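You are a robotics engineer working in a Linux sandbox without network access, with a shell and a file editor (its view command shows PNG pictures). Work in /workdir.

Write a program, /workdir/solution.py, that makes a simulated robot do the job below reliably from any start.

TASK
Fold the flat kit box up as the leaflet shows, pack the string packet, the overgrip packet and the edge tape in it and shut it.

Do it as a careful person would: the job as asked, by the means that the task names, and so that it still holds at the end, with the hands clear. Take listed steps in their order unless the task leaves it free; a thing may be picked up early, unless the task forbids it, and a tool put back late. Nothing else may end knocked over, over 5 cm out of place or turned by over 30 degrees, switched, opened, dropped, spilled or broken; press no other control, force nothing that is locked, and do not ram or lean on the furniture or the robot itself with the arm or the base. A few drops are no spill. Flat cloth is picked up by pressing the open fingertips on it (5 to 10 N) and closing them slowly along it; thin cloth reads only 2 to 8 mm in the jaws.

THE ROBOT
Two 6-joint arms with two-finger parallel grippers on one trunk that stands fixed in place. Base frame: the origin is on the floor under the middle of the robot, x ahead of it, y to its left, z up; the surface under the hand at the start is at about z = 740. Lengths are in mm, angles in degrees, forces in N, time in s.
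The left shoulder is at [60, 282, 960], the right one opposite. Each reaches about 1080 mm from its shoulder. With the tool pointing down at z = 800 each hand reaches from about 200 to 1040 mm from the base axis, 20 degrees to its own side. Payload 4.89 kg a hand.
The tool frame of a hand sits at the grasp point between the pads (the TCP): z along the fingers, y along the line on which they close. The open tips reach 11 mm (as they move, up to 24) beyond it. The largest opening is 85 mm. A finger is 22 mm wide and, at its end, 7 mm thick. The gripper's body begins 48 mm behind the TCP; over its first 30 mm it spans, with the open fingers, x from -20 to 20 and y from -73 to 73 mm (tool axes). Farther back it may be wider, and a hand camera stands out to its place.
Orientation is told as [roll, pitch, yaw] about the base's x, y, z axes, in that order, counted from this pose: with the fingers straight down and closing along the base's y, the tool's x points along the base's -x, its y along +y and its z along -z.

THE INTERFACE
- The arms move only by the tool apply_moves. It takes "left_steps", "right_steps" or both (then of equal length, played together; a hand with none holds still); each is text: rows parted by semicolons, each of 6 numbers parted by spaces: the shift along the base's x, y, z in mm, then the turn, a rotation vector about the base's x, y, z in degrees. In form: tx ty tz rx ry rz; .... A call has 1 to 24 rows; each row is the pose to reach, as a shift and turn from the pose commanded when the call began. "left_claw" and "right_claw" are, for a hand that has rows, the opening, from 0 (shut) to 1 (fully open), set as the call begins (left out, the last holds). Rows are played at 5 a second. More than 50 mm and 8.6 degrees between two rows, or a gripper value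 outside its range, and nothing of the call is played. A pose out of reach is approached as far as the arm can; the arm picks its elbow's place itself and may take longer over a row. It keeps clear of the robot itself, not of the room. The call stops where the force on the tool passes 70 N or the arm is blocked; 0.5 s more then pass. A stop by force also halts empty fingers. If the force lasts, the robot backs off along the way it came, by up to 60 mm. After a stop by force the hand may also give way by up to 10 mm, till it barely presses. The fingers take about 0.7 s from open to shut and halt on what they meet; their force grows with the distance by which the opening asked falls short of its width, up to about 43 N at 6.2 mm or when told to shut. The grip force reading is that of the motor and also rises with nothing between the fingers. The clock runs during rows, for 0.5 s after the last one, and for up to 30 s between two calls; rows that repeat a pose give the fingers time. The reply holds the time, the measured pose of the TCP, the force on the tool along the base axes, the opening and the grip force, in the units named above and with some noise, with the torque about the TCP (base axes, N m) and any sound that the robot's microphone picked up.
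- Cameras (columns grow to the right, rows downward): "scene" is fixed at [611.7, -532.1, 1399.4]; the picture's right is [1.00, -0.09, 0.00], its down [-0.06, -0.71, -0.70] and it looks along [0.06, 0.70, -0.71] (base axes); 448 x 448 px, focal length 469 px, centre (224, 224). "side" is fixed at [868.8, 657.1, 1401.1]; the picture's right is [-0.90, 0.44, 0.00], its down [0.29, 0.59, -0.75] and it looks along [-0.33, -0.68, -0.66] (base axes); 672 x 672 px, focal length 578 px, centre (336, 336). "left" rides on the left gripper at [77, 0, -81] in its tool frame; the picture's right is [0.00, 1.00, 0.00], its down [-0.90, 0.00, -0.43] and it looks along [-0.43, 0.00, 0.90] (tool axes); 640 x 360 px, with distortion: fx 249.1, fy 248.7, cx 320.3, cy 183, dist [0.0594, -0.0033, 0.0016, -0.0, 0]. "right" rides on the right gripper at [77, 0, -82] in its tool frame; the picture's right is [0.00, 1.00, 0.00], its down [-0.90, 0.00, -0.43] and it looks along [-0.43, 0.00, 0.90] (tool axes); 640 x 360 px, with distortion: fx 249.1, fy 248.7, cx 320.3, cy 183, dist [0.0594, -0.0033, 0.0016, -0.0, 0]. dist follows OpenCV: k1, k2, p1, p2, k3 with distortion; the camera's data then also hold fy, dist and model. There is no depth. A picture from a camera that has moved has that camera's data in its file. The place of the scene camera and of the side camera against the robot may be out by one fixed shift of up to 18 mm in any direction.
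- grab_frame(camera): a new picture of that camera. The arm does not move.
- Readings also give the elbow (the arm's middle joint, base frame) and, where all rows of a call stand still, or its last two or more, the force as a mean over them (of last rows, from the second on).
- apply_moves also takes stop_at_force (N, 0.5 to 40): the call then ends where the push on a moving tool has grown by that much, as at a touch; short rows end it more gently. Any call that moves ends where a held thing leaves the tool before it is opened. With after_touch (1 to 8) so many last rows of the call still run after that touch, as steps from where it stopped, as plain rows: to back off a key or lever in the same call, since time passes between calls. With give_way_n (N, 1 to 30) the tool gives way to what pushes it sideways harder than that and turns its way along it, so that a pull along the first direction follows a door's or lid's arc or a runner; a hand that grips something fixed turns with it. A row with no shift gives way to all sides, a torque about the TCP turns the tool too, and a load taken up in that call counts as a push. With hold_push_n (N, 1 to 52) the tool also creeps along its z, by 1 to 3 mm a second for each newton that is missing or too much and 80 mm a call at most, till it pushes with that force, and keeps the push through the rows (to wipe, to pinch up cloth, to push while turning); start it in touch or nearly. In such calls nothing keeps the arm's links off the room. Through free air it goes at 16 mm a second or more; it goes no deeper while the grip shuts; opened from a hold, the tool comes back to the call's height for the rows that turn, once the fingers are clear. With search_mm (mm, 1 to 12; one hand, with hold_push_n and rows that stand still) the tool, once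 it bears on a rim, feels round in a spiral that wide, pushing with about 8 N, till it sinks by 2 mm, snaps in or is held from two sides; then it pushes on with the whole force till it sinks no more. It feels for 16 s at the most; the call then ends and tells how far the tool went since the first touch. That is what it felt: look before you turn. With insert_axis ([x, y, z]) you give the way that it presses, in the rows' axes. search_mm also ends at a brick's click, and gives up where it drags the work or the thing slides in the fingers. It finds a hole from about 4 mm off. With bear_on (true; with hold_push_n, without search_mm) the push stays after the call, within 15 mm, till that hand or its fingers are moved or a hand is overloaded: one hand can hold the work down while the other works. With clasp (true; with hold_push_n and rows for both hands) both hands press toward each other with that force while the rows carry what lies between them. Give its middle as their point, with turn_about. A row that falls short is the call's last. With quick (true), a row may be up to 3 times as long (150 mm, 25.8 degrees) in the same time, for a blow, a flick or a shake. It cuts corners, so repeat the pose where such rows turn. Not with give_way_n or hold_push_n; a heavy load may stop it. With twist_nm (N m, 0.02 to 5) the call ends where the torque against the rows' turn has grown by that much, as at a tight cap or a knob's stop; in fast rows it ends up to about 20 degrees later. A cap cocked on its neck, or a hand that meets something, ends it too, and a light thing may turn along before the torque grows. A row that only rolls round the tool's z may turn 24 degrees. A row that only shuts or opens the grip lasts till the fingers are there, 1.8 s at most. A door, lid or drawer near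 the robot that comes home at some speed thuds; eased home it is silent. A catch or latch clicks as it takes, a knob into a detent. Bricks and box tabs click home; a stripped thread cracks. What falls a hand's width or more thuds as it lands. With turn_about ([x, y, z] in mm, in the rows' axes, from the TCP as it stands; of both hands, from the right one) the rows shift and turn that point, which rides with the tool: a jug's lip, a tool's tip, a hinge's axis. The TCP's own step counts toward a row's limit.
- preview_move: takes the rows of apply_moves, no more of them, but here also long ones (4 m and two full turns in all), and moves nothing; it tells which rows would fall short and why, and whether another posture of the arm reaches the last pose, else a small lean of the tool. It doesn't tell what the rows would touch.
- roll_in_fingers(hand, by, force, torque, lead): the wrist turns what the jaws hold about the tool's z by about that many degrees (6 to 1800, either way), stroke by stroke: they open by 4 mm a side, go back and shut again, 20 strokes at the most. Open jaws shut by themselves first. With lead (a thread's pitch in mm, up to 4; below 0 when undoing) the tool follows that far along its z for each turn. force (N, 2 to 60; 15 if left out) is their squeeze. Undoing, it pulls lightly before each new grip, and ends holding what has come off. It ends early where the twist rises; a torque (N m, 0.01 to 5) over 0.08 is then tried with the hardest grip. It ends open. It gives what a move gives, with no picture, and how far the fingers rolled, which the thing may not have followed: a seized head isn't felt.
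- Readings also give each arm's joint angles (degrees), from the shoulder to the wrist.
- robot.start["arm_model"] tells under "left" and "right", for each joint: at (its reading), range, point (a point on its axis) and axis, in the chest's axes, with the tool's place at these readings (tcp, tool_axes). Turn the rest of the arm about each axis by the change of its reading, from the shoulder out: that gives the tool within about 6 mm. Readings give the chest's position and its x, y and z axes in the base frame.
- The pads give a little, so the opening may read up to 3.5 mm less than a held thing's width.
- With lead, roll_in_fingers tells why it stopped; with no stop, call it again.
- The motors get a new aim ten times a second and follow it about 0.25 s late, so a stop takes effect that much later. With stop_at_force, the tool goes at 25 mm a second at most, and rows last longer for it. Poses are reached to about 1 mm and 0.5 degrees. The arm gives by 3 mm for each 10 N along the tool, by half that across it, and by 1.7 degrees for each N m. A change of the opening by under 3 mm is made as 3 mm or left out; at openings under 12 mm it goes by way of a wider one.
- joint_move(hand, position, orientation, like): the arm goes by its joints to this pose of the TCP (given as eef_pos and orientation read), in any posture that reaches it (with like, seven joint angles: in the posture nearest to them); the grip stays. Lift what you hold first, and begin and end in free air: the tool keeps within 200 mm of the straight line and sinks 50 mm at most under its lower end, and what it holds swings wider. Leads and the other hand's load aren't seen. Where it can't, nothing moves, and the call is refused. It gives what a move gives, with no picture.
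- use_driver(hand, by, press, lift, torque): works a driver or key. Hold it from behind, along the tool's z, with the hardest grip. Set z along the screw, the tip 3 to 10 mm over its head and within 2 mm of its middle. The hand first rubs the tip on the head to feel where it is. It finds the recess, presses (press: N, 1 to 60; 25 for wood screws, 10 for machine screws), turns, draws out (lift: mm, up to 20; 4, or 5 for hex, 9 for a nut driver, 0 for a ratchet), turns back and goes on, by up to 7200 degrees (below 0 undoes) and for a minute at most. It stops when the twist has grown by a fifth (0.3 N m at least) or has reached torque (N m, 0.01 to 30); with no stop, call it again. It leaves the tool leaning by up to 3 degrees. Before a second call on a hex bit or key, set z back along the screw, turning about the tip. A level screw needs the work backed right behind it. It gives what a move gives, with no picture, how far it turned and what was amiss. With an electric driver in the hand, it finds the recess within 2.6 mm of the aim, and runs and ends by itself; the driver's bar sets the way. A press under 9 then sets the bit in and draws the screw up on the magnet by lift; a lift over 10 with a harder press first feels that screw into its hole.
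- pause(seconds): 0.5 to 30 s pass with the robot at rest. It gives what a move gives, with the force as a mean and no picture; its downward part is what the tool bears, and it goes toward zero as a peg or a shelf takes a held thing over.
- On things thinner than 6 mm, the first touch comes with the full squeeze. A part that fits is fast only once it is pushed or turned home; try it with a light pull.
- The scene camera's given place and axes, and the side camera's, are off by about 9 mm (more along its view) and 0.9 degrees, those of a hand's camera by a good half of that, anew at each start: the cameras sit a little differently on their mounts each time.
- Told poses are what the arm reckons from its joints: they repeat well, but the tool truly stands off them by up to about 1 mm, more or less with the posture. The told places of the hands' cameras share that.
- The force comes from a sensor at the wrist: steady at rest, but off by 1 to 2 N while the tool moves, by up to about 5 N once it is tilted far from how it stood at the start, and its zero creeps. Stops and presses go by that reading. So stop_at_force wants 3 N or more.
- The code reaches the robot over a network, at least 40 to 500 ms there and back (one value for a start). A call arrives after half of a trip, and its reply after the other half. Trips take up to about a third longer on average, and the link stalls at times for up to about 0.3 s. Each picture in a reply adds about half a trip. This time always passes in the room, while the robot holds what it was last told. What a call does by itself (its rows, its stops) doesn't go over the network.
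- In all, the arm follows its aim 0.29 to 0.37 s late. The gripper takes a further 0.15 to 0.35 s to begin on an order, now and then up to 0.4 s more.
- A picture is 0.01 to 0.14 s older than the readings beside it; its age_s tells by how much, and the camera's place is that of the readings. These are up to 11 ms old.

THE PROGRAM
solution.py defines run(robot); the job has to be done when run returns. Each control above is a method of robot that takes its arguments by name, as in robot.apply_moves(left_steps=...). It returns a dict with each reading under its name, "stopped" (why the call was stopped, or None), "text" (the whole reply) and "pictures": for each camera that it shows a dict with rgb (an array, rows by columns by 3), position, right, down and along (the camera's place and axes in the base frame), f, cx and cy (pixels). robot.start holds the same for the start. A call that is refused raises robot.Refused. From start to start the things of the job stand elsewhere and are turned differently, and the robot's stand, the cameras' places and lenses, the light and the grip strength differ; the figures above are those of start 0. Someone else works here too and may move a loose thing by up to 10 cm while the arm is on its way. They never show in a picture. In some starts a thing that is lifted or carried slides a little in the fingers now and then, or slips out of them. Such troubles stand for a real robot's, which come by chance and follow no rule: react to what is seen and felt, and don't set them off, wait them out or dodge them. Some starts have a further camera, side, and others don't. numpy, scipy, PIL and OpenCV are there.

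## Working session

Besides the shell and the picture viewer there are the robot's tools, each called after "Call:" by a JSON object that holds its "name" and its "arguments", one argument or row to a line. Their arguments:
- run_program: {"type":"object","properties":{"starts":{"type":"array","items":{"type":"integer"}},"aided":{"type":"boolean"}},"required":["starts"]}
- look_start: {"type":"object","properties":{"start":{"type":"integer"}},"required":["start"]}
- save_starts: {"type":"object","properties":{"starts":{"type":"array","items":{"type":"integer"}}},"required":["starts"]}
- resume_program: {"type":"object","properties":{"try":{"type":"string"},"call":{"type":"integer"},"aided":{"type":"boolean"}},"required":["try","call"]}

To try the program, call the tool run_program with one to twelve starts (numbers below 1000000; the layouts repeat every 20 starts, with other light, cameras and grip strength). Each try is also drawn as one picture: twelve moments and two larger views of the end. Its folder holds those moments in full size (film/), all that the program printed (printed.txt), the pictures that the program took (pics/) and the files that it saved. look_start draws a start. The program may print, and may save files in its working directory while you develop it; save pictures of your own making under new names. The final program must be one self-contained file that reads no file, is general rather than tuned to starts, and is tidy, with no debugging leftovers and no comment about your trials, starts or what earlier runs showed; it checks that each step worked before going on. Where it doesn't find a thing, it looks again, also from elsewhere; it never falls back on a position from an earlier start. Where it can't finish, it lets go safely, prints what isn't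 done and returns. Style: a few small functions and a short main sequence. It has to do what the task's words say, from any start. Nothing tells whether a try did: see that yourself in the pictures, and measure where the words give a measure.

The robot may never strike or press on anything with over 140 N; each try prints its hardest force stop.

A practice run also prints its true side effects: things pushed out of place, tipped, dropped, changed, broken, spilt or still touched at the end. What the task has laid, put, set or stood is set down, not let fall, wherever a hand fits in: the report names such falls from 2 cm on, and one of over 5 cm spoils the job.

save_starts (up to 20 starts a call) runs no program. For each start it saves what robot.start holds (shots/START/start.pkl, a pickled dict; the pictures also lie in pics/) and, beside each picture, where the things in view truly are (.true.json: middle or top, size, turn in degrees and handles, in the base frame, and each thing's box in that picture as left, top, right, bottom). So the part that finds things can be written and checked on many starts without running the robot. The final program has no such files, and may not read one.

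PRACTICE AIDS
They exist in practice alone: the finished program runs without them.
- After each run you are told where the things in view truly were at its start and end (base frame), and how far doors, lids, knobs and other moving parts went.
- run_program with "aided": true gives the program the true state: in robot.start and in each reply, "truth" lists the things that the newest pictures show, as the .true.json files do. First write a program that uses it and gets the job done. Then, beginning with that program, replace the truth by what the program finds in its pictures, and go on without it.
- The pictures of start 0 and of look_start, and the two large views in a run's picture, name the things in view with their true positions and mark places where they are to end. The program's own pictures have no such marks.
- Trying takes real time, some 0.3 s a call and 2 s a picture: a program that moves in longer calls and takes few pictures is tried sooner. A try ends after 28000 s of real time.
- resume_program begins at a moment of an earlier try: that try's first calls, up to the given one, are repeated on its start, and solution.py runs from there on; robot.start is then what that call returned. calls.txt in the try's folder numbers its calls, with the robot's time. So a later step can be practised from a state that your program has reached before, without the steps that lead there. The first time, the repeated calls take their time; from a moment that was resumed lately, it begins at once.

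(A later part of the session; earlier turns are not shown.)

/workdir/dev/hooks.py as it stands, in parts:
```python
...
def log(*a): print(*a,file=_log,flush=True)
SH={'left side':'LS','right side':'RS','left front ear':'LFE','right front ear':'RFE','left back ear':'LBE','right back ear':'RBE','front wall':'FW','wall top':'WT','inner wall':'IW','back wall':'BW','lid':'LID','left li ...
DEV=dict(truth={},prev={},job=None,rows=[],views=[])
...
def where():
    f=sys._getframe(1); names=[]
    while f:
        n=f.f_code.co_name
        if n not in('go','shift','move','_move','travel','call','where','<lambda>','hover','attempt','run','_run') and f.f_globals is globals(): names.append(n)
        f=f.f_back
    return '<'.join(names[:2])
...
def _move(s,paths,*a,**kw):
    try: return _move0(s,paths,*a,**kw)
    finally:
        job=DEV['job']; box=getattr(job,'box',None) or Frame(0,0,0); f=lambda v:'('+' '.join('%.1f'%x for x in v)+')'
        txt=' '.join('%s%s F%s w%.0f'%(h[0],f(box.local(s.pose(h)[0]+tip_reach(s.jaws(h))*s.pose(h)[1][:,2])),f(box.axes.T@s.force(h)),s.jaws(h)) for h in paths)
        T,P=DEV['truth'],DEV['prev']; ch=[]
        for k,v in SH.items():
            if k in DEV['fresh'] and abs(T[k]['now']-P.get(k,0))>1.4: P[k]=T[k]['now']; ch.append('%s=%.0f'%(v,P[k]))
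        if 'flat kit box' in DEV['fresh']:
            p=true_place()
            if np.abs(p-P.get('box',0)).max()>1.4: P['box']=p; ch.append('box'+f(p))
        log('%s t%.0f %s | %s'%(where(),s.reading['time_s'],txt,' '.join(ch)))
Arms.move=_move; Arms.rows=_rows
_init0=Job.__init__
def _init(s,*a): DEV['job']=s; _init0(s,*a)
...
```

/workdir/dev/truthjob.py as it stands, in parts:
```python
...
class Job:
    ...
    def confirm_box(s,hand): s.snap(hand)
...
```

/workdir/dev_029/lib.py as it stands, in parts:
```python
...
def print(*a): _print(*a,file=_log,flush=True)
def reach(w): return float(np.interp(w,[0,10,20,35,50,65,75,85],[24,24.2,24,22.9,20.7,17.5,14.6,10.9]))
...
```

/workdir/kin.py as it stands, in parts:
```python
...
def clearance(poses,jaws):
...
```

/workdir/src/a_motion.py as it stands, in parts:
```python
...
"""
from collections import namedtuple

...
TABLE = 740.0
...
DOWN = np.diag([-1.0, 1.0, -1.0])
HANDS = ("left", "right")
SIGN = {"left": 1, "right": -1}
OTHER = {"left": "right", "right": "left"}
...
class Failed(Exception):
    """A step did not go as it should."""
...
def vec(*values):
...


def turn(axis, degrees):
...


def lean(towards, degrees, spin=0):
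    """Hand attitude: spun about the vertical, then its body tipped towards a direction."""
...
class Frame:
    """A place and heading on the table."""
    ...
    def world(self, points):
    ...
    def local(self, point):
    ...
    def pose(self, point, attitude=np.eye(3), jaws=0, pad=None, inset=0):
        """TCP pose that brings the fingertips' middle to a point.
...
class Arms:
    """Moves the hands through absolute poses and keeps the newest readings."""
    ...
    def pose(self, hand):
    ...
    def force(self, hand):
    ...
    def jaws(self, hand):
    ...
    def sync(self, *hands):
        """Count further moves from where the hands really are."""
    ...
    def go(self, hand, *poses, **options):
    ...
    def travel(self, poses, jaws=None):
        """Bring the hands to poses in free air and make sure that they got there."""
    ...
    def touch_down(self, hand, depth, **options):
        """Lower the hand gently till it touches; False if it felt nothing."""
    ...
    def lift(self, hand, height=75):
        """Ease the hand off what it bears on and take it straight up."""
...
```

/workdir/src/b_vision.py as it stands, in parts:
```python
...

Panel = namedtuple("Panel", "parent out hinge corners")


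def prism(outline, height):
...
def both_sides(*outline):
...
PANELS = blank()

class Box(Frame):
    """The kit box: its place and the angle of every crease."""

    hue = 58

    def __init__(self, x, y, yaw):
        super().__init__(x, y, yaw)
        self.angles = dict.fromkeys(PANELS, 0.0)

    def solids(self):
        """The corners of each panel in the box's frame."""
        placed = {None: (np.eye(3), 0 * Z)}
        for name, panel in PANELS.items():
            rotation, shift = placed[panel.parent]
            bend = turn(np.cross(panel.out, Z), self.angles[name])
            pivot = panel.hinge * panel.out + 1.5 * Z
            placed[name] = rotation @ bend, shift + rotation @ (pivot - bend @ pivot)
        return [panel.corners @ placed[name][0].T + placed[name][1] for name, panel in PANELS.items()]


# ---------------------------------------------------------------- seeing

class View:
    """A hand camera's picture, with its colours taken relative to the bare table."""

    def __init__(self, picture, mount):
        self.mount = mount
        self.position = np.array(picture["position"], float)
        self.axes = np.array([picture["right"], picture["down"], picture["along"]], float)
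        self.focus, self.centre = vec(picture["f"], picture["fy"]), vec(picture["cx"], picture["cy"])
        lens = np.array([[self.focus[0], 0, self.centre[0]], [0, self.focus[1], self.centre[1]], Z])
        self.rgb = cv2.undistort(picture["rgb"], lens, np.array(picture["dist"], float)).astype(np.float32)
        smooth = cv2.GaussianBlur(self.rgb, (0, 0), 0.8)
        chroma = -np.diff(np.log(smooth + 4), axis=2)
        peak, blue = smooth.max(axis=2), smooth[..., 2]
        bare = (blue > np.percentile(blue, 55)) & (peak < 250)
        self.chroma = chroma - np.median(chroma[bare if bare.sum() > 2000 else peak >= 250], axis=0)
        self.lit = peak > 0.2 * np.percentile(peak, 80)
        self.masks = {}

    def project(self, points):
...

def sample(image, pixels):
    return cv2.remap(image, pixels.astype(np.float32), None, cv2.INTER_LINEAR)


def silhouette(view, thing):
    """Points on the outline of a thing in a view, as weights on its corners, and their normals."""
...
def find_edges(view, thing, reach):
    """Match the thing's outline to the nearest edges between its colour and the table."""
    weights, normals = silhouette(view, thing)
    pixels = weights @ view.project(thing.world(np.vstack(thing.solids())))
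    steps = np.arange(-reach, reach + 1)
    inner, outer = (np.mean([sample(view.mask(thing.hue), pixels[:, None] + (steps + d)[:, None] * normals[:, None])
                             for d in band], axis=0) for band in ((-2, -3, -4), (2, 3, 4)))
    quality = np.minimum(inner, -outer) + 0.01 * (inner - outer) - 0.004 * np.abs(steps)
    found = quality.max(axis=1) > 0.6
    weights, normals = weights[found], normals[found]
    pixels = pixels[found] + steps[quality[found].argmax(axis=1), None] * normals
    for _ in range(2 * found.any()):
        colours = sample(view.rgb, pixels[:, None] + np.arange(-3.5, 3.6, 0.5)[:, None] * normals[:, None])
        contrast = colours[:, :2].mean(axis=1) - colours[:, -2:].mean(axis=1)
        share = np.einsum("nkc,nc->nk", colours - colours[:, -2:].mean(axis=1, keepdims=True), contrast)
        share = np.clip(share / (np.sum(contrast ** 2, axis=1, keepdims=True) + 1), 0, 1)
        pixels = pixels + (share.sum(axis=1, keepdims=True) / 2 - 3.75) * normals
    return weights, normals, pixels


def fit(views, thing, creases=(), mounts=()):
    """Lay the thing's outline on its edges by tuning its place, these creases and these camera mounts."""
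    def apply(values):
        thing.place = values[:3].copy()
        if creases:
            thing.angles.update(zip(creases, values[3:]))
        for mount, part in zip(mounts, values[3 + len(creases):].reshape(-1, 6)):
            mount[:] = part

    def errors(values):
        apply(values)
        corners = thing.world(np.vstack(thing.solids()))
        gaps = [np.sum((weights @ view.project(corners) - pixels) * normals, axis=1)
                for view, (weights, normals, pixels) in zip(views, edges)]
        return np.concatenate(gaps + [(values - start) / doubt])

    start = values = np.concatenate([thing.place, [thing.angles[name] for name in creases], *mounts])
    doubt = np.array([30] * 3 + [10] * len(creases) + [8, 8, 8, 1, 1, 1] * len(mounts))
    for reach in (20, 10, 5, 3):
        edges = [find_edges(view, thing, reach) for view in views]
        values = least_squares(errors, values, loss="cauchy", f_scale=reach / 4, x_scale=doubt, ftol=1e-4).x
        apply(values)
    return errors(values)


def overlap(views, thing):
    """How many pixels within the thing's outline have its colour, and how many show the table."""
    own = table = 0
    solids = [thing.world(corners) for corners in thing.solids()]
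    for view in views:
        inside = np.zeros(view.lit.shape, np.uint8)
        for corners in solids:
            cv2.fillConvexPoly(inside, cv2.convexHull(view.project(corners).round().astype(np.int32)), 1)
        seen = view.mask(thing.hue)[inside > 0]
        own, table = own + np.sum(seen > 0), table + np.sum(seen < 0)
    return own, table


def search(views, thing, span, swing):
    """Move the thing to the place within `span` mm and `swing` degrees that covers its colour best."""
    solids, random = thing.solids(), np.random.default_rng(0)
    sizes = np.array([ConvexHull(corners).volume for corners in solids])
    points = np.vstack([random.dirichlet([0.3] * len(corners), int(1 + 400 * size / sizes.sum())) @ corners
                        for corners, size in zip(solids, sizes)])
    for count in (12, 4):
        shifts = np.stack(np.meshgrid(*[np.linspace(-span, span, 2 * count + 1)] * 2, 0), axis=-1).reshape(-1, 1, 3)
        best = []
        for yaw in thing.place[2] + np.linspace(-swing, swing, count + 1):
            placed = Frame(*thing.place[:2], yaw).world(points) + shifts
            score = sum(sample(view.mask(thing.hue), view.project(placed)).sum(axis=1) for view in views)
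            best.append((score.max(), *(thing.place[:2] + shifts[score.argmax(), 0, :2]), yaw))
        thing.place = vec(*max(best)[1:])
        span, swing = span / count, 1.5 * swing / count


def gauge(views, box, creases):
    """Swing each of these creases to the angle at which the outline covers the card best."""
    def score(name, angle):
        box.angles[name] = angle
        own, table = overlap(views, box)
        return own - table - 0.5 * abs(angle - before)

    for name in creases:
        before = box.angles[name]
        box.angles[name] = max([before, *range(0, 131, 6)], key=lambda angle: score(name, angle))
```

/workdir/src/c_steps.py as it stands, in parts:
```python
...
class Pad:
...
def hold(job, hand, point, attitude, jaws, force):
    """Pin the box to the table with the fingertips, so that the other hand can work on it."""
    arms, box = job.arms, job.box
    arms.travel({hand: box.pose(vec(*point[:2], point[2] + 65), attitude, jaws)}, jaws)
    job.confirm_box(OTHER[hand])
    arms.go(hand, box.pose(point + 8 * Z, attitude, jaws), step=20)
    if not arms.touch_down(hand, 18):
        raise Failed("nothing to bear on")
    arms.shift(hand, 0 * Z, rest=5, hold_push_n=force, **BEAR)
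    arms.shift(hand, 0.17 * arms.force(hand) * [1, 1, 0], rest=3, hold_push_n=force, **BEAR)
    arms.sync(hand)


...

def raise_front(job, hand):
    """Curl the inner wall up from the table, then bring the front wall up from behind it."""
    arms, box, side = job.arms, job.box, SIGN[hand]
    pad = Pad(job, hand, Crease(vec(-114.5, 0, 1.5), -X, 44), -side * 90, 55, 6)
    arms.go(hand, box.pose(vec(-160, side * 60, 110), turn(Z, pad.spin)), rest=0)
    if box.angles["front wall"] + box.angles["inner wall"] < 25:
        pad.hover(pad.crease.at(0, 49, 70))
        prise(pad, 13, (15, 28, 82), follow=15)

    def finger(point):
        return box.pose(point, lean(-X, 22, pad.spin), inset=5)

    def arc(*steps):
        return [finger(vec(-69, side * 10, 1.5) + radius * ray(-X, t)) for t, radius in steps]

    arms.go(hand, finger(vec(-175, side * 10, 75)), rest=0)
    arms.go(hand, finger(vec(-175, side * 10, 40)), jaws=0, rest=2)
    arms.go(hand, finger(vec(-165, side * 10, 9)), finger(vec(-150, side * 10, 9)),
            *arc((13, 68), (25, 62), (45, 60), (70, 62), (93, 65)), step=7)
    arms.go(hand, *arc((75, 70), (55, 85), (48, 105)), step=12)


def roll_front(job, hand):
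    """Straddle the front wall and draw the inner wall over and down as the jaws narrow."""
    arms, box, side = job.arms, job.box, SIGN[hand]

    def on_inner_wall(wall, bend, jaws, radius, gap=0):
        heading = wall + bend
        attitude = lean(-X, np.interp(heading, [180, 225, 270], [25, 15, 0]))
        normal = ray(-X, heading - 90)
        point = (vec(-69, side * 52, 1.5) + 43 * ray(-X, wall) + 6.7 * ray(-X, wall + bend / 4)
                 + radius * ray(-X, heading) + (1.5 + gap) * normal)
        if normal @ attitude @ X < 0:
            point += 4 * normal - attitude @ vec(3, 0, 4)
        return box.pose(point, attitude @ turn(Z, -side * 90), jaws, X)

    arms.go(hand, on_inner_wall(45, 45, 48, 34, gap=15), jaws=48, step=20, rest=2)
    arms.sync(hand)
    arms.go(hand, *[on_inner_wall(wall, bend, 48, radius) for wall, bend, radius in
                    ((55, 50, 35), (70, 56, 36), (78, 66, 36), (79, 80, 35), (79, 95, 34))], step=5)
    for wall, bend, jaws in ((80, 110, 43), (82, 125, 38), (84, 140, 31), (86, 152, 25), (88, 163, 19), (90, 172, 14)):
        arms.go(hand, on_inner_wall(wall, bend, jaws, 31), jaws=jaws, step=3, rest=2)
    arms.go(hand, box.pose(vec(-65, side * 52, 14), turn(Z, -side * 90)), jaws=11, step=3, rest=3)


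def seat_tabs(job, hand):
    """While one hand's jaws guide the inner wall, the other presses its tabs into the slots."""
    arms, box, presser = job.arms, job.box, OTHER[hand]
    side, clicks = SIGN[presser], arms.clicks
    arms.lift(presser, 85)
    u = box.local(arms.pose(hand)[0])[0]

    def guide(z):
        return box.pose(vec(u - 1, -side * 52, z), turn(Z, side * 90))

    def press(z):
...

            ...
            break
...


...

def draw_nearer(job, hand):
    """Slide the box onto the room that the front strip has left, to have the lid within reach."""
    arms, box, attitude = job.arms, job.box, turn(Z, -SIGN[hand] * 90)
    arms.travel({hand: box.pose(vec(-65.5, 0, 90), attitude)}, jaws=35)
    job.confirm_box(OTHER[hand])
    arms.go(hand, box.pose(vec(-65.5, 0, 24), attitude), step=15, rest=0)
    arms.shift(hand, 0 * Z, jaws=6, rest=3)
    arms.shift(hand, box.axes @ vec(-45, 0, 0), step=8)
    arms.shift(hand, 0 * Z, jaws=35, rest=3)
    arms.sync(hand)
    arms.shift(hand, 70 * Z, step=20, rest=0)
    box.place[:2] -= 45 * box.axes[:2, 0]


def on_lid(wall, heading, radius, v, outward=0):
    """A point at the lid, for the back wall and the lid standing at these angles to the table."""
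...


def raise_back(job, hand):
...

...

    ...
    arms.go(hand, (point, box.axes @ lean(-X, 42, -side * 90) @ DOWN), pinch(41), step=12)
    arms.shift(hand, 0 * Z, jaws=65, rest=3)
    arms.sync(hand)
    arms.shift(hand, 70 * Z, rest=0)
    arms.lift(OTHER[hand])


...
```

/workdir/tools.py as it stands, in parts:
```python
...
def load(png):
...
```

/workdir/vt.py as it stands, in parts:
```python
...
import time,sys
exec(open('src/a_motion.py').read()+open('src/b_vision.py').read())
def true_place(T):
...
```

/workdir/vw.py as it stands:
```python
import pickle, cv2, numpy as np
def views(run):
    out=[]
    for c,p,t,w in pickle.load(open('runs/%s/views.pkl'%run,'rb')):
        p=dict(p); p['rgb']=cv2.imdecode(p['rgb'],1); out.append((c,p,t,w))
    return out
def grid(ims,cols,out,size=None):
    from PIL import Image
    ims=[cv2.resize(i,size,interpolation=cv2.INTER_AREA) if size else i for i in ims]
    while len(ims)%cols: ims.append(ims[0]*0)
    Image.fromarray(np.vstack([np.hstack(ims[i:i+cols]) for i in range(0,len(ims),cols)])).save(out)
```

```bash
cd /workdir
python3 - <<'EOF'
s=open('src/b_vision.py').read()
a=s.index('class Box(Frame)'); b=s.index('def sample(')
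s=s[:a]+'''class Box(Frame):
    """The kit box: its place and the angle of every crease."""

    colour = Colour(hue=58, least=0.12, spread=0.12)

    def __init__(self, x, y, yaw):
        super().__init__(x, y, yaw)
        self.angles = dict.fromkeys(PANELS, 0.0)

    def solids(self):
        """The corners of each panel in the box's frame."""
        placed = {None: (np.eye(3), 0 * Z)}
        for name, panel in PANELS.items():
            rotation, shift = placed[panel.parent]
            bend = turn(np.cross(panel.out, Z), self.angles[name])
            pivot = panel.hinge * panel.out + 1.5 * Z
            placed[name] = rotation @ bend, shift + rotation @ (pivot - bend @ pivot)
        return [panel.corners @ placed[name][0].T + placed[name][1] for name, panel in PANELS.items()]


class Item(Frame):
    """A thing to pack: a packet, or a roll if it is as long as wide. `slot` is its v in the box."""

    def __init__(self, name, colour, size, slot):
        super().__init__(0, 0, 0)
        self.name, self.colour, self.slot = name, colour, vec(8, slot, 0)
        self.length, self.width, self.height = size
        self.round = self.length == self.width

    def solids(self):
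        if self.round:
            outline = [self.width / 2 * (turn(Z, t) @ X)[:2] for t in range(0, 360, 20)]
        else:
            outline = both_sides((-self.length / 2, self.width / 2), (self.length / 2, self.width / 2))
        return [prism(outline, self.height)]


def kit():
    return [Item("string packet", Colour(218, 0.2, 0.3), (85, 52, 17), 55),
            Item("overgrip packet", Colour(3, 0.25, 0.2), (70, 46, 19), -58),
            Item("edge tape", Colour(83, 0.4, 0.12), (51, 51, 18), -3)]


# ---------------------------------------------------------------- seeing

class View:
    """A hand camera's picture, with its colours taken relative to the bare table.

    `mount` is the camera's error of place (mm) and attitude (degrees) in its own axes.
    """

    def __init__(self, picture, mount):
        self.mount = mount
        self.position = np.array(picture["position"], float)
        self.axes = np.array([picture["right"], picture["down"], picture["along"]], float)
        self.focus, self.centre = vec(picture["f"], picture["fy"]), vec(picture["cx"], picture["cy"])
        lens = np.array([[self.focus[0], 0, self.centre[0]], [0, self.focus[1], self.centre[1]], Z])
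        self.rgb = cv2.undistort(picture["rgb"], lens, np.array(picture["dist"], float)).astype(np.float32)
        smooth = cv2.GaussianBlur(self.rgb, (0, 0), 0.8)
        chroma = -np.diff(np.log(smooth + 4), axis=2)
        peak, blue = smooth.max(axis=2), smooth[..., 2]
        bare = (blue >= np.percentile(blue, 55)) & (np.abs(chroma).max(axis=2) < 0.3)
        if np.sum(bare & (peak < 250)) > 5000:
            bare &= peak < 250
        self.chroma = chroma - np.median(chroma[bare], axis=0)
        self.light = peak / np.percentile(peak, 80)
        self.masks = {}

    def camera(self):
        return self.position + self.mount[:3] @ self.axes, turn(self.mount[3:], 1) @ self.axes

    def project(self, points):
        position, axes = self.camera()
        seen = (points - position) @ axes.T
        return self.centre + self.focus * seen[..., :2] / np.maximum(seen[..., 2:], 1)

    def onto(self, pixels, height):
        """Where the pixels' rays meet the level this high above the table."""
        position, axes = self.camera()
        rays = np.c_[(pixels - self.centre) / self.focus, np.ones(len(pixels))] @ axes
        return position + rays * (TABLE + height - position[2]) / np.minimum(rays[:, 2:], -0.01)

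    def mask(self, colour):
        """1 where the picture has this colour, -1 where it plainly has not, else 0."""
        if colour not in self.masks:
            tint, off = np.moveaxis(self.chroma @ turn(Z, colour.hue)[:2, :2], 2, 0)
            own = (tint > colour.least) & (np.abs(off) < 0.05 + colour.spread * tint) & (self.light > 0.15)
            self.masks[colour] = own.astype(np.float32) - ((tint <= colour.least) & (self.light > 0.35))
        return self.masks[colour]


'''+s[b:]
s=s.replace('thing.hue','thing.colour').replace('view.lit.shape','view.light.shape').replace('Panel = namedtuple("Panel", "parent out hinge corners")','Panel = namedtuple("Panel", "parent out hinge corners")\nColour = namedtuple("Colour", "hue least spread")')
s=s.replace('''    return weights, normals, pixels


def fit''','''    return weights, normals, pixels


def matched(views, thing):
    """The share of the thing's outline that lies on an edge of its colour."""
    found = sum(len(find_edges(view, thing, 1)[0]) for view in views)
    return found / max(1, sum(len(silhouette(view, thing)[0]) for view in views))


def fit''').replace("    return errors(values)\n","")
a=s.index('def overlap('); b=s.index('def search(')
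s=s[:a]+'''def cover(views, thing):
    """The pixels of the thing's colour within its outline, less those that plainly lack it."""
    total, solids = 0, [thing.world(corners) for corners in thing.solids()]
    for view in views:
        inside = np.zeros(view.light.shape, np.uint8)
        for corners in solids:
            cv2.fillConvexPoly(inside, cv2.convexHull(view.project(corners).round().astype(np.int32)), 1)
        total += view.mask(thing.colour)[inside > 0].sum()
    return total


'''+s[b:]
a=s.index('def gauge(')
s=s[:a]+'''def gauge(views, box, goal):
    """Find how far the creases have come towards their goal: first all together, then one by one."""
    def choose(choices, usual):
        def score(angles):
            box.angles.update(angles)
            return cover(views, box) - sum(abs(angles[name] - usual[name]) for name in angles)

        box.angles.update(max(choices, key=score))

    choose([{name: share * angle for name, angle in goal.items()} for share in np.linspace(0, 1, 11)], goal)
    for name in goal:
        choose([{name: angle} for angle in (box.angles[name], *range(-6, 127, 6))], dict(box.angles))


def spot(views, item):
    """Set the item on the patch of its colour that has its outline; False if there is none."""
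    places = []
    for view in views:
        patches = cv2.morphologyEx(np.uint8(view.mask(item.colour) > 0), cv2.MORPH_CLOSE, np.ones((5, 5)))
        for contour in cv2.findContours(patches, cv2.RETR_EXTERNAL, cv2.CHAIN_APPROX_SIMPLE)[0]:
            middle, sides, angle = cv2.minAreaRect(np.float32(view.onto(contour[:, 0], item.height / 2)[:, :2]))
            if not (0.6 * item.width < min(sides) and max(sides) < item.length + 35):
                continue
            for yaw in (angle, angle + 90):
                item.place = vec(*middle, yaw)
                fit([view], item)
                places.append((matched([view], item), *item.place))
    if not places or max(places)[0] < 0.55:
        return False
    item.place = vec(*max(places)[1:])
    return True


'''
open('src/b_vision.py','w').write(s)

s=open('src/c_steps.py').read()
s=s.replace("job.confirm_box(OTHER[hand])","job.check_box(OTHER[hand])")
a=s.index('def draw_nearer'); b=s.index('def on_lid')
s=s[:a]+'''def draw_nearer(job, hand):
    """Slide the box onto the room that the front strip has left, to have the flap within reach."""
    arms, box, attitude = job.arms, job.box, turn(Z, -SIGN[hand] * 90)
    flap = box.world(vec(270, 0, 0))
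    by = np.clip(np.hypot(flap[0] - 60, 420 - abs(flap[1])) - 880, 42, 90)
    arms.travel({hand: box.pose(vec(-65.5, 0, 90), attitude)}, jaws=35)
    job.check_box(OTHER[hand])
    arms.go(hand, box.pose(vec(-65.5, 0, 24), attitude), step=15, rest=0)
    arms.shift(hand, 0 * Z, jaws=6, rest=3)
    arms.shift(hand, -by * box.axes @ X, step=8)
    box.place[:2] -= by * box.axes[:2, 0]
    arms.release(hand, 35)


'''+s[b:]
s=s.replace('''    seat_tabs(job, hand)
    job.arms.shift(hand, 0 * Z, jaws=25, rest=3)
    job.arms.sync(hand)
    job.arms.shift(hand, 70 * Z, step=15, rest=0)
''','''    seat_tabs(job, hand)
    job.arms.release(hand, 25)
''').replace('''    arms.shift(hand, 0 * Z, jaws=65, rest=3)
    arms.sync(hand)
    arms.shift(hand, 70 * Z, rest=0)
''','''    arms.release(hand, 65)
''').replace('''    raise_front(job, hand)
    roll_front''','''    if job.box.angles["front wall"] < 30:
        raise_front(job, hand)
    roll_front''')
s=s.replace('''    arms.go(hand, on_inner_wall(45, 45, 48, 34, gap=15), jaws=48, step=20, rest=2)
    arms.sync(hand)
    arms.go(hand, *[on_inner_wall(wall, bend, 48, radius) for wall, bend, radius in
                    ((55, 50, 35), (70, 56, 36), (78, 66, 36), (79, 80, 35), (79, 95, 34))], step=5)
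''','''    bent = 100 if box.angles["wall top"] + box.angles["inner wall"] > 80 else 0
    point, tool = on_inner_wall(45, max(bent, 45), 48, 34, gap=15)
    arms.travel({hand: (point + 30 * Z, tool)}, jaws=48)
    arms.go(hand, (point, tool), step=15, rest=0)
    arms.go(hand, *[on_inner_wall(wall, max(bent, bend), 48, radius) for wall, bend, radius in
                    ((55, 50, 35), (70, 56, 36), (78, 66, 36), (79, 80, 35), (79, 95, 34))], step=5)
''')
open('src/c_steps.py','w').write(s)

s=open('src/a_motion.py').read()
s=s.rstrip()+'''

    def release(self, hand, jaws):
        """Open the fingers to this width and take the hand up."""
        self.shift(hand, 0 * Z, jaws=jaws, rest=3)
        self.sync(hand)
        self.shift(hand, 70 * Z, step=18, rest=0)


'''
open('src/a_motion.py','w').write(s)
EOF
cat > src/d_job.py <<'EOF'
# ---------------------------------------------------------------- packing

def find_item(job, item):
    """Look for the item over the box, then from one place after another beside it."""
    if spot(job.views, item):
        return
    table = Frame(*job.box.place[:2], 0)
    for ahead, aside, height in ((90, 270, 230), (0, 190, 290), (200, 280, 290), (60, 390, 290)):
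        if spot(job.look({hand: table.pose(vec(ahead, SIGN[hand] * aside, height)) for hand in HANDS}), item):
            return
    raise Failed("the %s is nowhere to be seen" % item.name)


def take(job, hand, item):
    """Grip the item across its width, once a look from close above shows it lying still."""
    arms, box = job.arms, job.box

    def grip(z):
        yaw = box.place[2] - SIGN[hand] * 90 if item.round else item.place[2]
        yaw -= 0 if item.round else 180 * np.round((yaw - box.place[2]) / 180)
        return Frame(*item.place[:2], yaw).pose(z * Z, jaws=item.width)

    arms.travel({hand: grip(190), OTHER[hand]: job.post(OTHER[hand])}, jaws=85)
    for _ in range(4):
        before = item.origin
        arms.travel({hand: grip(90)})
        if not spot([job.view(hand)], item):
            raise Failed("the %s is no longer there" % item.name)
        if np.linalg.norm(item.origin - before) < 15:
            break
    in_box = np.all(np.abs(box.local(item.origin)[:2]) < (70, 97))
    arms.go(hand, grip(60), jaws=item.width + (9 if in_box else 22), rest=3)
    if arms.go(hand, grip(8 if in_box else 6), step=5, stop_at_force=6):
        raise Failed("the fingers came down on something")
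    arms.shift(hand, 0 * Z, jaws=item.width - 5, rest=4)
    if arms.jaws(hand) < item.width - 4:
        raise Failed("the %s is not between the fingers" % item.name)
    job.loaded = hand
    arms.go(hand, grip(66), step=15, rest=0, carrying=True)


def stow(job, hand, item):
    """Carry the item over the side, clear of the lid, and set it down in its slot."""
    arms, box = job.arms, job.box

    def over(point, z):
        return box.pose(point + z * Z, turn(Z, -SIGN[hand] * 90 * item.round), item.width)

    beside = vec(item.slot[0], np.clip(box.local(item.origin)[1], -180, 180), 0)
    arms.go(hand, over(beside, 66), over(item.slot, 66), step=25, rest=2, carrying=True)
    if job.box_moved(OTHER[hand]):
        arms.go(hand, over(item.slot, 66), step=25, rest=2, carrying=True)
    arms.go(hand, over(item.slot, 5), step=3, rest=0, stop_at_force=4, carrying=True)
    job.loaded = None
    arms.release(hand, item.width + 7)


def pack(job, item):
    find_item(job, item)
    hand = "left" if job.box.local(item.origin)[1] > 0 else "right"
    take(job, hand, item)
    stow(job, hand, item)


def is_packed(job, item):
    """Seen inside the box, in its slot and clear of where the wings and the flap come down."""
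    if not spot(job.views, item):
        return False
    u, v, _ = np.array([job.box.local(corner) for corner in item.world(item.solids()[0])]).T
    return u.min() > -46 and u.max() < 68 and np.abs(v).max() < 88 and abs(v.mean() - item.slot[1]) < 8


# ---------------------------------------------------------------- the job

class Job:
    """The arms, what is known of the box and the cameras, and the ways of looking."""

    def __init__(self, robot):
        self.robot, self.arms = robot, Arms(robot)
        self.mounts = {hand: np.zeros(6) for hand in HANDS}
        self.box = self.loaded = None
        self.views = []

    def view(self, hand):
        return View(self.robot.grab_frame(camera=hand)["pictures"][hand], self.mounts[hand])

    def look(self, poses):
        self.arms.travel(poses, jaws=85)
        return [self.view(hand) for hand in poses]

    def post(self, hand):
        """The pose from which a hand's camera sees the whole box."""
        side = SIGN[hand]
        return self.box.pose(vec(50, side * 110, 190), lean(side * Y, 20, -side * 90), 85)

    def find_box(self):
        """Find the flat blank and use it, seen from three sides, to true up both cameras."""
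        for ahead, aside in ((480, 130), (560, 200), (420, 260), (640, 130)):
            views = self.look({hand: Frame(ahead, SIGN[hand] * aside, 0).pose(290 * Z, jaws=85) for hand in HANDS})
            self.box = box = Box(ahead + 60, 0, 0)
            search(views, box, 220, 60)
            fit(views, box, mounts=list(self.mounts.values()))
            if matched(views, box) < 0.3:
                continue
            views += self.look({hand: box.pose(vec(0, SIGN[hand] * 115, 190), lean(X, 10, SIGN[hand] * 20), 85)
                                for hand in HANDS})
            self.views = self.look({hand: self.post(hand) for hand in HANDS})
            fit(views + self.views, box, mounts=list(self.mounts.values()))
            if min(matched(views[:2], box), matched(views[2:], box), matched(self.views, box)) > 0.35:
                return
            self.mounts = {hand: np.zeros(6) for hand in HANDS}
        raise Failed("the flat box is nowhere to be seen")

    def survey(self, goal):
        """Look at the box from both sides for its place and for the creases that have this goal."""
        box, before = self.box, dict(self.box.angles)
        for retry in range(4):
            place = box.place.copy()
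            self.views = views = self.look({hand: self.post(hand) for hand in HANDS})
            for span, angles in ((0, goal), (130, goal), (130, before), (260, before)):
                box.place = place.copy()
                box.angles.update(angles)
                if span:
                    search(views, box, span, 40)
                fit(views, box)
                gauge(views, box, goal)
                fit(views, box, list(goal))
                if matched(views, box) > 0.55:
                    break
            else:
                box.place = place + 60 * turn(Z, 120 * retry) @ X
                continue
            if np.linalg.norm(box.place - place) < 25:
                return
        raise Failed("the box is lost from sight")

    def box_moved(self, hand):
        """Whether the box has left its place, by one look from a hand at its post; if so, follow it."""
        views, place = [self.view(hand)], self.box.place.copy()
        fit(views, self.box)
        if matched(views, self.box) < 0.4:
            search(views, self.box, 130, 40)
            fit(views, self.box)
        if np.linalg.norm(self.box.place - place) > 4:
            return True
        self.box.place = place
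        return False

    def check_box(self, hand):
        if self.box_moved(hand):
            raise Failed("the box has been moved")

    def let_go(self):
        """Set down what is carried, loosen any grip and take the hands up, the one that holds down last."""
        arms = self.arms
        arms.sync(*HANDS)
        if self.loaded:
            arms.touch_down(self.loaded, arms.pose(self.loaded)[0][2] - TABLE - 27)
            self.loaded = None
        for hand in sorted(HANDS, key=lambda hand: arms.force(hand)[2]):
            height = arms.pose(hand)[0][2] - TABLE
            if height < 180:
                if arms.force(hand)[2] < 15:
                    arms.shift(hand, 0 * Z, jaws=arms.jaws(hand) + 10, rest=3)
                arms.sync(hand)
                arms.lift(hand, 210 - height)


Step = namedtuple("Step", "name action subject goal check", defaults=[lambda job, subject: True])


def is_shut(job, hand):
    return job.box.angles["back wall"] + job.box.angles["lid"] > 174


def plan(box):
    """The steps, each with the angles at which its creases should come to rest."""
    x, y, yaw = box.place
    front_hand = "left" if yaw < np.degrees(np.arctan2(y, x)) / 2 else "right"
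    lid_hand = "left" if box.world(240 * X)[1] > 0 else "right"
    front = {"front wall": 89, "wall top": 79, "inner wall": 100, "left side": 88, "right side": 88}
    shut = {"back wall": 87, "lid": 91, "flap": 88, "left wing": 90, "right wing": 90}
    return [
        *[Step("raise the %s side" % hand, fold_side, hand, {hand + " side": 77}) for hand in HANDS],
        *[Step("fold the %s ears in" % hand, fold_ears, hand, {hand + " front ear": 87, hand + " back ear": 87})
          for hand in HANDS],
        Step("roll the front wall and lock its tabs", fold_front, front_hand, front),
        Step("draw the box nearer", draw_nearer, lid_hand, {}),
        *[Step("fold the %s wing" % hand, fold_wing, hand, {hand + " wing": 93}) for hand in HANDS],
        Step("fold the flap", fold_flap, lid_hand, {"flap": 72}),
        Step("raise the back wall", raise_back, lid_hand, {"back wall": 35}),
        *[Step("pack the " + item.name, pack, item, {}, is_packed) for item in kit()],
        Step("shut the lid", shut_lid, lid_hand, shut, is_shut),
    ]


def carry_out(job, step):
    """Do a step, and do it again while the cameras show that it has not worked."""
    for _ in range(4):
        try:
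            step.action(job, step.subject)
            smooth = True
        except Failed as trouble:
            print("Trouble with '%s': %s" % (step.name, trouble))
            job.let_go()
            smooth = False
        job.survey(step.goal)
        folded = all(job.box.angles[name] > angle - 16 for name, angle in step.goal.items())
        if (smooth or step.goal) and folded and step.check(job, step.subject):
            return
    raise Failed("could not " + step.name)


def run(robot):
    job, steps = Job(robot), None
    try:
        job.find_box()
        steps = plan(job.box)
        while steps:
            carry_out(job, steps[0])
            steps.pop(0)
        print("The box is folded, packed and shut.")
    except (Failed, robot.Refused) as trouble:
        print("Giving up: %s. Not done: %s." % (trouble, "; ".join(s.name for s in steps) if steps else "all of it"))
        with suppress(Failed, robot.Refused):
            job.let_go()
EOF
sed -i 's/^from collections import namedtuple/from collections import namedtuple\nfrom contextlib import suppress/' src/a_motion.py
cat > vt3.py <<'EOF'
from vw import *
import time,sys
exec(''.join(open('src/%s.py'%f).read() for f in ('a_motion','b_vision','c_steps','d_job')))
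def true_place(T):
    b=T['flat kit box']; yaw=b['yaw']+90
    ax=[np.degrees(np.arctan2(*T[k]['axis'][1::-1]))+d for k,d in(('back wall',90),('front wall',-90),('left side',0)) if k in T and abs(T[k]['t']-b['t'])<0.01]
    return vec(*b['centre'][:2],np.mean(ax+[yaw]))
TN={'left wing':'left lid wing','right wing':'right lid wing','flap':'lid flap'}
def calib(V):
    M={h:np.zeros(6) for h in HANDS}; W=[View(p,M[c]) for c,p,t,w in V[:6]]
    box=Box(540,0,0); search(W[:2],box,220,60); fit(W[:2],box,mounts=list(M.values())); m0=matched(W[:2],box)
    fit(W,box,mounts=list(M.values()))
    print('cal err',(box.place-true_place(V[5][2])).round(2),'m %.2f'%m0,[round(matched(W[i:i+2],box),2) for i in (0,2,4)],[m.round(1) for m in M.values()])
    return M,W,box
def overlay(v,*things):
    im=cv2.resize(v.rgb.astype('uint8'),None,fx=2,fy=2,interpolation=cv2.INTER_CUBIC)
    for thing in things:
        w,n=silhouette(v,thing)
        for p in w@v.project(thing.world(np.vstack(thing.solids()))): cv2.circle(im,tuple(((p*2+.5)*8).astype(int).tolist()),10,(0,255,0),-1,cv2.LINE_AA,3)
    return im
if __name__=='__main__':
  for run in sys.argv[1:]:
    V=views(run); M,W,box=calib(V); P=plan(box); G=[s.goal for s in P[:11]+P[-1:]]
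    S=[v for v in V[6:] if 'survey' in v[3]]
    for k,(a,b) in enumerate(zip(S[::2],S[1::2])):
        t=time.time(); W=[View(p,M[c]) for c,p,_,_ in (a,b)]; T=b[2]
        if k==5: box.place[:2]-=45*box.axes[:2,0]
        box.angles.update(G[k]); cr=list(G[k])
        fit(W,box); gauge(W,box,G[k]); fit(W,box,cr)
        d=box.place-true_place(T); m=matched(W,box); p=box.place.copy(); ms=[]
        for dd in ((30,0,0),(0,30,0)): box.place=p+np.array([*(box.axes@dd)[:2],0]); fit(W,box); ms.append('%.2f(%.0f)'%(matched(W,box),np.linalg.norm(box.place-p)))
        box.place=p
        print(k,'err',(box.axes[:2,:2].T@d[:2]).round(1),d[2].round(2),'m %.2f'%m,[round(matched([w],box),2) for w in W],ms,'t%.1f'%(time.time()-t),' '.join('%s %.0f/%.0f'%(c,box.angles[c],T.get(TN.get(c,c),{'now':-99})['now']) for c in cr))
    for it in kit():
        for i,(c,p,T,w) in enumerate(V):
            if i>7 and i not in (34,35,36,37): continue
            W=[View(p,M[c])]
            if spot(W,it): t=T[it.name]; print('  ',it.name,i,(it.place[:2]-t['centre'][:2]).round(1),'%.1f'%((it.place[2]-t['yaw'])%180-90),'m %.2f'%matched(W,it))
EOF
python3 vt3.py 030_start10 030_start13
```

```text
cal err [0.6  0.92 0.12] m 0.75 [0.75, 0.66, 0.95] [array([-2.6,  4.4, -4.8, -0.4, -0.1,  0.1]), array([-0.3,  5. , -6.5,  0.3, -0.3,  0.3])]
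0 err [0.2 0.6] 0.51 m 0.81 [0.69, 0.93] ['0.81(0)', '0.81(0)'] t0.6 left side 65/77
1 err [-0.4  0.9] 0.47 m 0.78 [0.67, 0.88] ['0.78(0)', '0.78(0)'] t0.7 right side 76/77
2 err [-0.1  0.6] 0.49 m 0.85 [0.79, 0.91] ['0.85(0)', '0.85(0)'] t0.7 left front ear 95/88 left back ear 89/87
3 err [-0.7  1. ] 0.48 m 0.88 [0.8, 0.97] ['0.88(0)', '0.88(0)'] t0.7 right front ear 94/88 right back ear 91/88
4 err [0.3 1.2] 0.15 m 0.96 [0.94, 0.98] ['0.96(0)', '0.96(0)'] t0.8 front wall 91/89 wall top 79/79 inner wall 100/100 left side 90/89 right side 90/89
5 err [-0.3  0.8] 0.32 m 0.94 [0.93, 0.95] ['0.94(0)', '0.94(0)'] t0.6 
6 err [-0.2  0.7] 0.26 m 0.94 [0.92, 0.96] ['0.94(0)', '0.94(0)'] t0.6 left wing 93/94
7 err [0.6 0.9] 0.27 m 0.94 [0.92, 0.96] ['0.94(0)', '0.94(0)'] t0.6 right wing 94/94
8 err [0.1 1.4] 0.2 m 0.94 [0.92, 0.96] ['0.94(0)', '0.94(0)'] t0.6 flap 71/72
9 err [0.2 0.9] 0.43 m 0.80 [0.74, 0.87] ['0.80(0)', '0.80(0)'] t0.6 back wall 36/34
10 err [0.1 0.7] 0.5 m 0.82 [0.74, 0.9] ['0.82(0)', '0.82(0)'] t0.6 
11 err [0.2 0.2] 0.28 m 0.94 [0.93, 0.95] ['0.94(0)', '0.94(0)'] t0.8 back wall 86/87 lid 92/91 flap 88/88 left wing 90/94 right wing 90/94
   string packet 0 [ 0.7 -0.5] -0.1 m 1.00
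   string packet 1 [0.6 0.2] -0.1 m 1.00
   string packet 2 [ 1.2 -0.2] -0.1 m 1.00
   string packet 35 [-0.9 -0.8] 0.8 m 0.74
   string packet 36 [ 1.6 -0.5] 0.6 m 0.79
   overgrip packet 1 [3.7 2.7] 0.3 m 1.00
   overgrip packet 3 [2.6 3.4] -0.1 m 1.00
   overgrip packet 4 [2.3 4.1] -0.4 m 1.00
   overgrip packet 6 [2.3 3.9] -0.7 m 1.00
   overgrip packet 7 [2.  3.9] -0.4 m 1.00
   overgrip packet 34 [2.3 4.5] -1.2 m 0.55
   overgrip packet 37 [3.1 1. ] -0.1 m 1.00
   edge tape 0 [-0.7  5.1] 50.0 m 1.00
   edge tape 1 [1.3 5.8] -54.9 m 1.00
   edge tape 3 [1.1 4.8] 16.8 m 1.00
   edge tape 37 [2.8 1.3] -13.4 m 1.00
cal err [-1.55  0.82  0.04] m 0.92 [0.92, 0.62, 0.95] [array([ 1. ,  7. , -7.4, -0.1, -0.4,  0.4]), array([ 1.7,  7.5,  4.5, -0.4, -0.2, -0.2])]
0 err [-1.   0.7] 0.06 m 0.85 [0.76, 0.94] ['0.85(0)', '0.85(0)'] t0.6 left side 62/76
1 err [-1.9 -0.2] 0.23 m 0.81 [0.73, 0.89] ['0.81(0)', '0.81(0)'] t0.6 right side 78/76
2 err [-1.6 -0. ] 0.21 m 0.83 [0.77, 0.89] ['0.83(0)', '0.83(0)'] t0.7 left front ear 92/88 left back ear 91/88
3 err [-1.3  1. ] 0.24 m 0.87 [0.8, 0.94] ['0.87(0)', '0.87(0)'] t0.7 right front ear 89/87 right back ear 88/87
4 err [-1.6  1.1] -0.46 m 0.79 [0.71, 0.87] ['0.79(0)', '0.79(0)'] t1.0 front wall 37/52 wall top 87/37 inner wall 100/73 left side 80/78 right side 77/78
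5 err [-1.8  1.1] 0.12 m 0.69 [0.62, 0.75] ['0.69(0)', '0.69(0)'] t0.6 
6 err [-0.9  0.1] 0.05 m 0.72 [0.65, 0.78] ['0.72(0)', '0.72(0)'] t0.6 left wing 91/93
7 err [-0.9  1. ] -0.21 m 0.72 [0.66, 0.78] ['0.72(0)', '0.72(0)'] t0.7 right wing 94/94
   string packet 0 [ 1.2 -0.5] -0.3 m 0.93
   string packet 1 [0.  0.4] -0.2 m 1.00
   string packet 2 [ 1.4 -0.3] -0.5 m 0.98
   string packet 5 [-1.   0.6] 0.7 m 1.00
   overgrip packet 0 [0.3 1.5] -0.2 m 0.96
   overgrip packet 1 [1.5 1.8] -0.6 m 1.00
   overgrip packet 3 [2.5 2. ] 0.1 m 0.64
   overgrip packet 4 [0.7 4.4] -1.3 m 0.94
   overgrip packet 7 [0.5 5.2] -1.0 m 0.94
   edge tape 1 [1.  3.1] 85.7 m 1.00
   edge tape 3 [0.6 3.7] -53.2 m 1.00
   edge tape 4 [ 0.5 -1.3] -0.3 m 1.00
   edge tape 6 [-1.7  2.8] 1.4 m 1.00
   edge tape 7 [-1.8  4.6] 2.0 m 1.00
```

```bash
cd /workdir; sed -i 's/job.box.angles\[name\] > angle - 16 for/job.box.angles[name] > 0.7 * angle for/' src/d_job.py
cat > fake.py <<'EOF'
import sys,json,time,kin
exec(''.join(open('src/%s.py'%f).read() for f in ('a_motion','b_vision','c_steps','d_job')))
class Fake:
    class Refused(Exception): pass
    def __init__(s,n):
        s.box=Box(*kin.LAY[n]); s.items=kit(); s.held={}; s.worst={}
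        T={t['name']:t for c in('scene','right','left') for t in (lambda j:j if isinstance(j,list) else j['things'])(json.load(open('shots/%d/pics/000_%s.true.json'%(n,c))))}
        for it,d in zip(s.items,((0,270),(0,-270),(110,-270))):
            it.place=vec(*T[it.name]['centre'][:2],T[it.name]['yaw']+90) if it.name in T else s.box.place+[*d,0]
        s.p={h:(vec(560,SIGN[h]*220,1010),DOWN) for h in HANDS}; s.w={h:85. for h in HANDS}; s.start=s.read(); s.t=0
    def read(s):
        r=dict(text='',stopped=None)
        for h in HANDS: r.update({h+'_eef_pos':s.p[h][0],h+'_orientation':Rotation.from_matrix(s.p[h][1]@DOWN).as_euler('xyz',degrees=True),h+'_ft_force':[0,0,0],h+'_width':s.w[h]})
        return r
    def apply_moves(s,**k):
        R={h:np.array([[float(x) for x in r.split()] for r in k[h+'_steps'].split(';')]) for h in HANDS if h+'_steps' in k}; p0=dict(s.p)
        for h in R:
            if h+'_claw' in k:
                w=k[h+'_claw']*85; s.held.pop(h,None)
                for it in s.items:
                    if np.linalg.norm(it.origin-s.p[h][0])<36 and w<it.width: w=it.width-1; s.held[h]=(it,it.place-s.flat(h))
                s.w[h]=w
        f=sys._getframe(1); nm=[]
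        while f: nm.append(f.f_code.co_name); f=f.f_back
        nm=next(n for n in nm if n not in('move','go','shift','travel','look','release'))
        for i in range(len(next(iter(R.values())))):
            for h in R: s.p[h]=(p0[h][0]+R[h][i,:3],turn(R[h][i,3:],1)@p0[h][1])
            c,hh,K=kin.clearance(s.p,s.w); e=s.worst.setdefault(nm,[999,999,999,0])
            e[:]=min(e[0],c[0]),min(e[1],hh),min(e[2],*[q['reach'] for q in K.values()]),max(e[3],*[abs(q['j7']) for q in K.values()])
        for h,(it,d) in s.held.items(): it.place=s.flat(h)+d
        return s.read()
    def flat(s,h): return vec(*s.p[h][0][:2],Rotation.from_matrix(s.p[h][1]@DOWN).as_euler('xyz',degrees=True)[2])
    def grab_frame(s,camera):
        p,T=s.p[camera]; c,si=np.cos(np.radians(25.5)),np.sin(np.radians(25.5))
        pic=dict(position=p+T@[77,0,-81],right=T@Y,down=T@[-c,0,-si],along=T@[-si,0,c],f=249.,fy=249.,cx=320.,cy=180.,dist=[0]*5,rgb=np.full((360,640,3),(200,190,175),'uint8'))
        v=View(pic,vec(2,-4,3,.3,.2,-.3)); im=pic['rgb']
        for t,col in zip([s.box]+s.items,((190,155,112),(25,80,160),(190,55,50),(215,180,50))):
            for c in t.solids(): cv2.fillConvexPoly(im,cv2.convexHull((v.project(t.world(c))*16).round().astype('int32')),col,shift=4)
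        return dict(pictures={camera:pic})
_plan=plan
def plan(box):
    out=[]
    for st in _plan(box):
        if st.action is not pack:
            def act(job,h,st=st):
                F.box.angles.update(st.goal)
                if st.action is draw_nearer: st.action(job,h); F.box.place[:2]-=42*F.box.axes[:2,0]
            st=st._replace(action=act)
        out.append(st)
    return out
for n in map(int,sys.argv[1:]):
    F=Fake(n); t=time.time(); run(F); print(n,'%.0fs'%(time.time()-t),{k:np.round(v).astype(int).tolist() for k,v in F.worst.items()},[F.box.local(i.origin)[:2].round().tolist() for i in F.items])
EOF
python3 fake.py 6 8 13 15 2>&1 | tail -20 & python3 fake.py 4 0 16 19 2>&1 | tail -20; wait
```

```text
The box is folded, packed and shut.
6 10s {'find_box': [121, 77, 173, 117], 'survey': [89, 78, 177, 118], 'draw_nearer': [79, 58, 177, 116], 'take': [213, 170, 215, 129], 'stow': [50, 42, 215, 128], 'find_item': [218, 175, 225, 111]} [[8.0, 56.0], [7.0, -58.0], [8.0, -3.0]]
The box is folded, packed and shut.
8 10s {'find_box': [124, 78, 178, 115], 'survey': [89, 78, 180, 117], 'draw_nearer': [79, 58, 180, 115], 'take': [213, 170, 218, 117], 'stow': [40, 42, 218, 117], 'find_item': [219, 176, 228, 110]} [[7.0, 55.0], [7.0, -58.0], [8.0, -3.0]]
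The box is folded, packed and shut.
13 9s {'find_box': [126, 78, 167, 86], 'survey': [89, 78, 213, 86], 'draw_nearer': [80, 58, 213, 83], 'take': [215, 172, 156, 86], 'stow': [43, 42, 202, 86], 'find_item': [228, 185, 210, 79]} [[7.0, 56.0], [7.0, -58.0], [7.0, -3.0]]
The box is folded, packed and shut.
15 10s {'find_box': [126, 78, 284, 82], 'survey': [89, 78, 328, 83], 'draw_nearer': [79, 58, 328, 83], 'take': [220, 178, 316, 82], 'stow': [42, 42, 362, 82], 'find_item': [226, 183, 360, 75]} [[8.0, 56.0], [8.0, -58.0], [8.0, -3.0]]
The box is folded, packed and shut.
4 10s {'find_box': [125, 78, 274, 111], 'survey': [89, 78, 275, 113], 'draw_nearer': [79, 58, 275, 111], 'take': [216, 173, 313, 113], 'stow': [40, 42, 295, 113], 'find_item': [220, 177, 323, 106]} [[7.0, 55.0], [7.0, -59.0], [8.0, -3.0]]
The box is folded, packed and shut.
0 10s {'find_box': [126, 78, 217, 100], 'survey': [89, 78, 244, 101], 'draw_nearer': [80, 58, 283, 96], 'take': [217, 175, 213, 101], 'stow': [41, 42, 213, 101], 'find_item': [226, 183, 252, 94]} [[8.0, 56.0], [7.0, -58.0], [8.0, -3.0]]
The box is folded, packed and shut.
16 10s {'find_box': [126, 78, 189, 97], 'survey': [89, 78, 245, 97], 'draw_nearer': [80, 58, 249, 93], 'take': [215, 172, 235, 103], 'stow': [46, 42, 237, 102], 'find_item': [227, 183, 228, 91]} [[7.0, 56.0], [7.0, -58.0], [8.0, -3.0]]
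The box is folded, packed and shut.
19 10s {'find_box': [125, 78, 209, 107], 'survey': [89, 78, 213, 107], 'draw_nearer': [80, 58, 214, 106], 'take': [214, 171, 252, 114], 'stow': [47, 42, 253, 113], 'find_item': [221, 178, 263, 100]} [[7.0, 55.0], [7.0, -59.0], [8.0, -3.0]]
```

```bash
cd /workdir; python3 - <<'EOF'
s=open('dev/hooks.py').read()
s=s.replace("        log('%s t%.0f %s | %s'","""        for k in ('string packet','overgrip packet','edge tape'):
            if k in DEV['fresh']:
                p=vec(*T[k]['centre'])
                if np.abs(p-P.get(k,0)).max()>2.5: P[k]=p; ch.append(k[:3]+f(box.local(p))+'y%.0f'%(T[k]['yaw']+90-box.place[2]))
        log('%s t%.0f %s | %s'""")
s=s.replace("_init0=Job.__init__","""TN={'left wing':'left lid wing','right wing':'right lid wing','flap':'lid flap'}
_survey0=Job.survey; _carry0=carry_out; _spot0=spot; _print0=print
def _survey(s,goal):
    try: _survey0(s,goal)
    finally:
        T=DEV['truth']; d=s.box.place-true_place()
        log('SURVEY t%.0f'%DEV['t'],s.box.place.round(1),'err',(s.box.axes[:2,:2].T@d[:2]).round(1),d[2].round(1),'m %.2f'%matched(s.views,s.box),' '.join('%s=%.0f/%.0f'%(SH[TN.get(c,c)],s.box.angles[c],T.get(TN.get(c,c),{'now':-99})['now']) for c in goal))
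Job.survey=_survey
def carry_out(job,step): log('=====',step.action.__name__,getattr(step.subject,'name',step.subject)); _carry0(job,step)
def spot(views,item):
    r=_spot0(views,item); t=DEV['truth'].get(item.name)
    log('   SPOT',item.name,r,*(((item.place[:2]-t['centre'][:2]).round(1),'%.1f'%((item.place[2]-t['yaw'])%180-90),'z',t['centre'][2],'local',DEV['job'].box.local(item.origin)[:2].round(1)) if r and t else ()))
    return r
def print(*a,**k):
    if 'file' not in k: log('PRINT',*a)
    _print0(*a,**k)
_init0=Job.__init__""")
s=s.replace("'hover','attempt',","'hover','look','view','<listcomp>','_rows','_survey','release','carry_out',")
open('dev/hooks.py','w').write(s)
EOF
cat > mk3 <<'EOF'
#!/bin/bash
cd /workdir; ./mk2 src/a_motion.py src/b_vision.py src/c_steps.py src/d_job.py "$@"
EOF
chmod +x mk3; ./mk3 dev/hooks.py; python3 -c "
import os; os.chdir('/tmp'); exec(open('/workdir/solution.py').read())"
```

```text
(no output)
```

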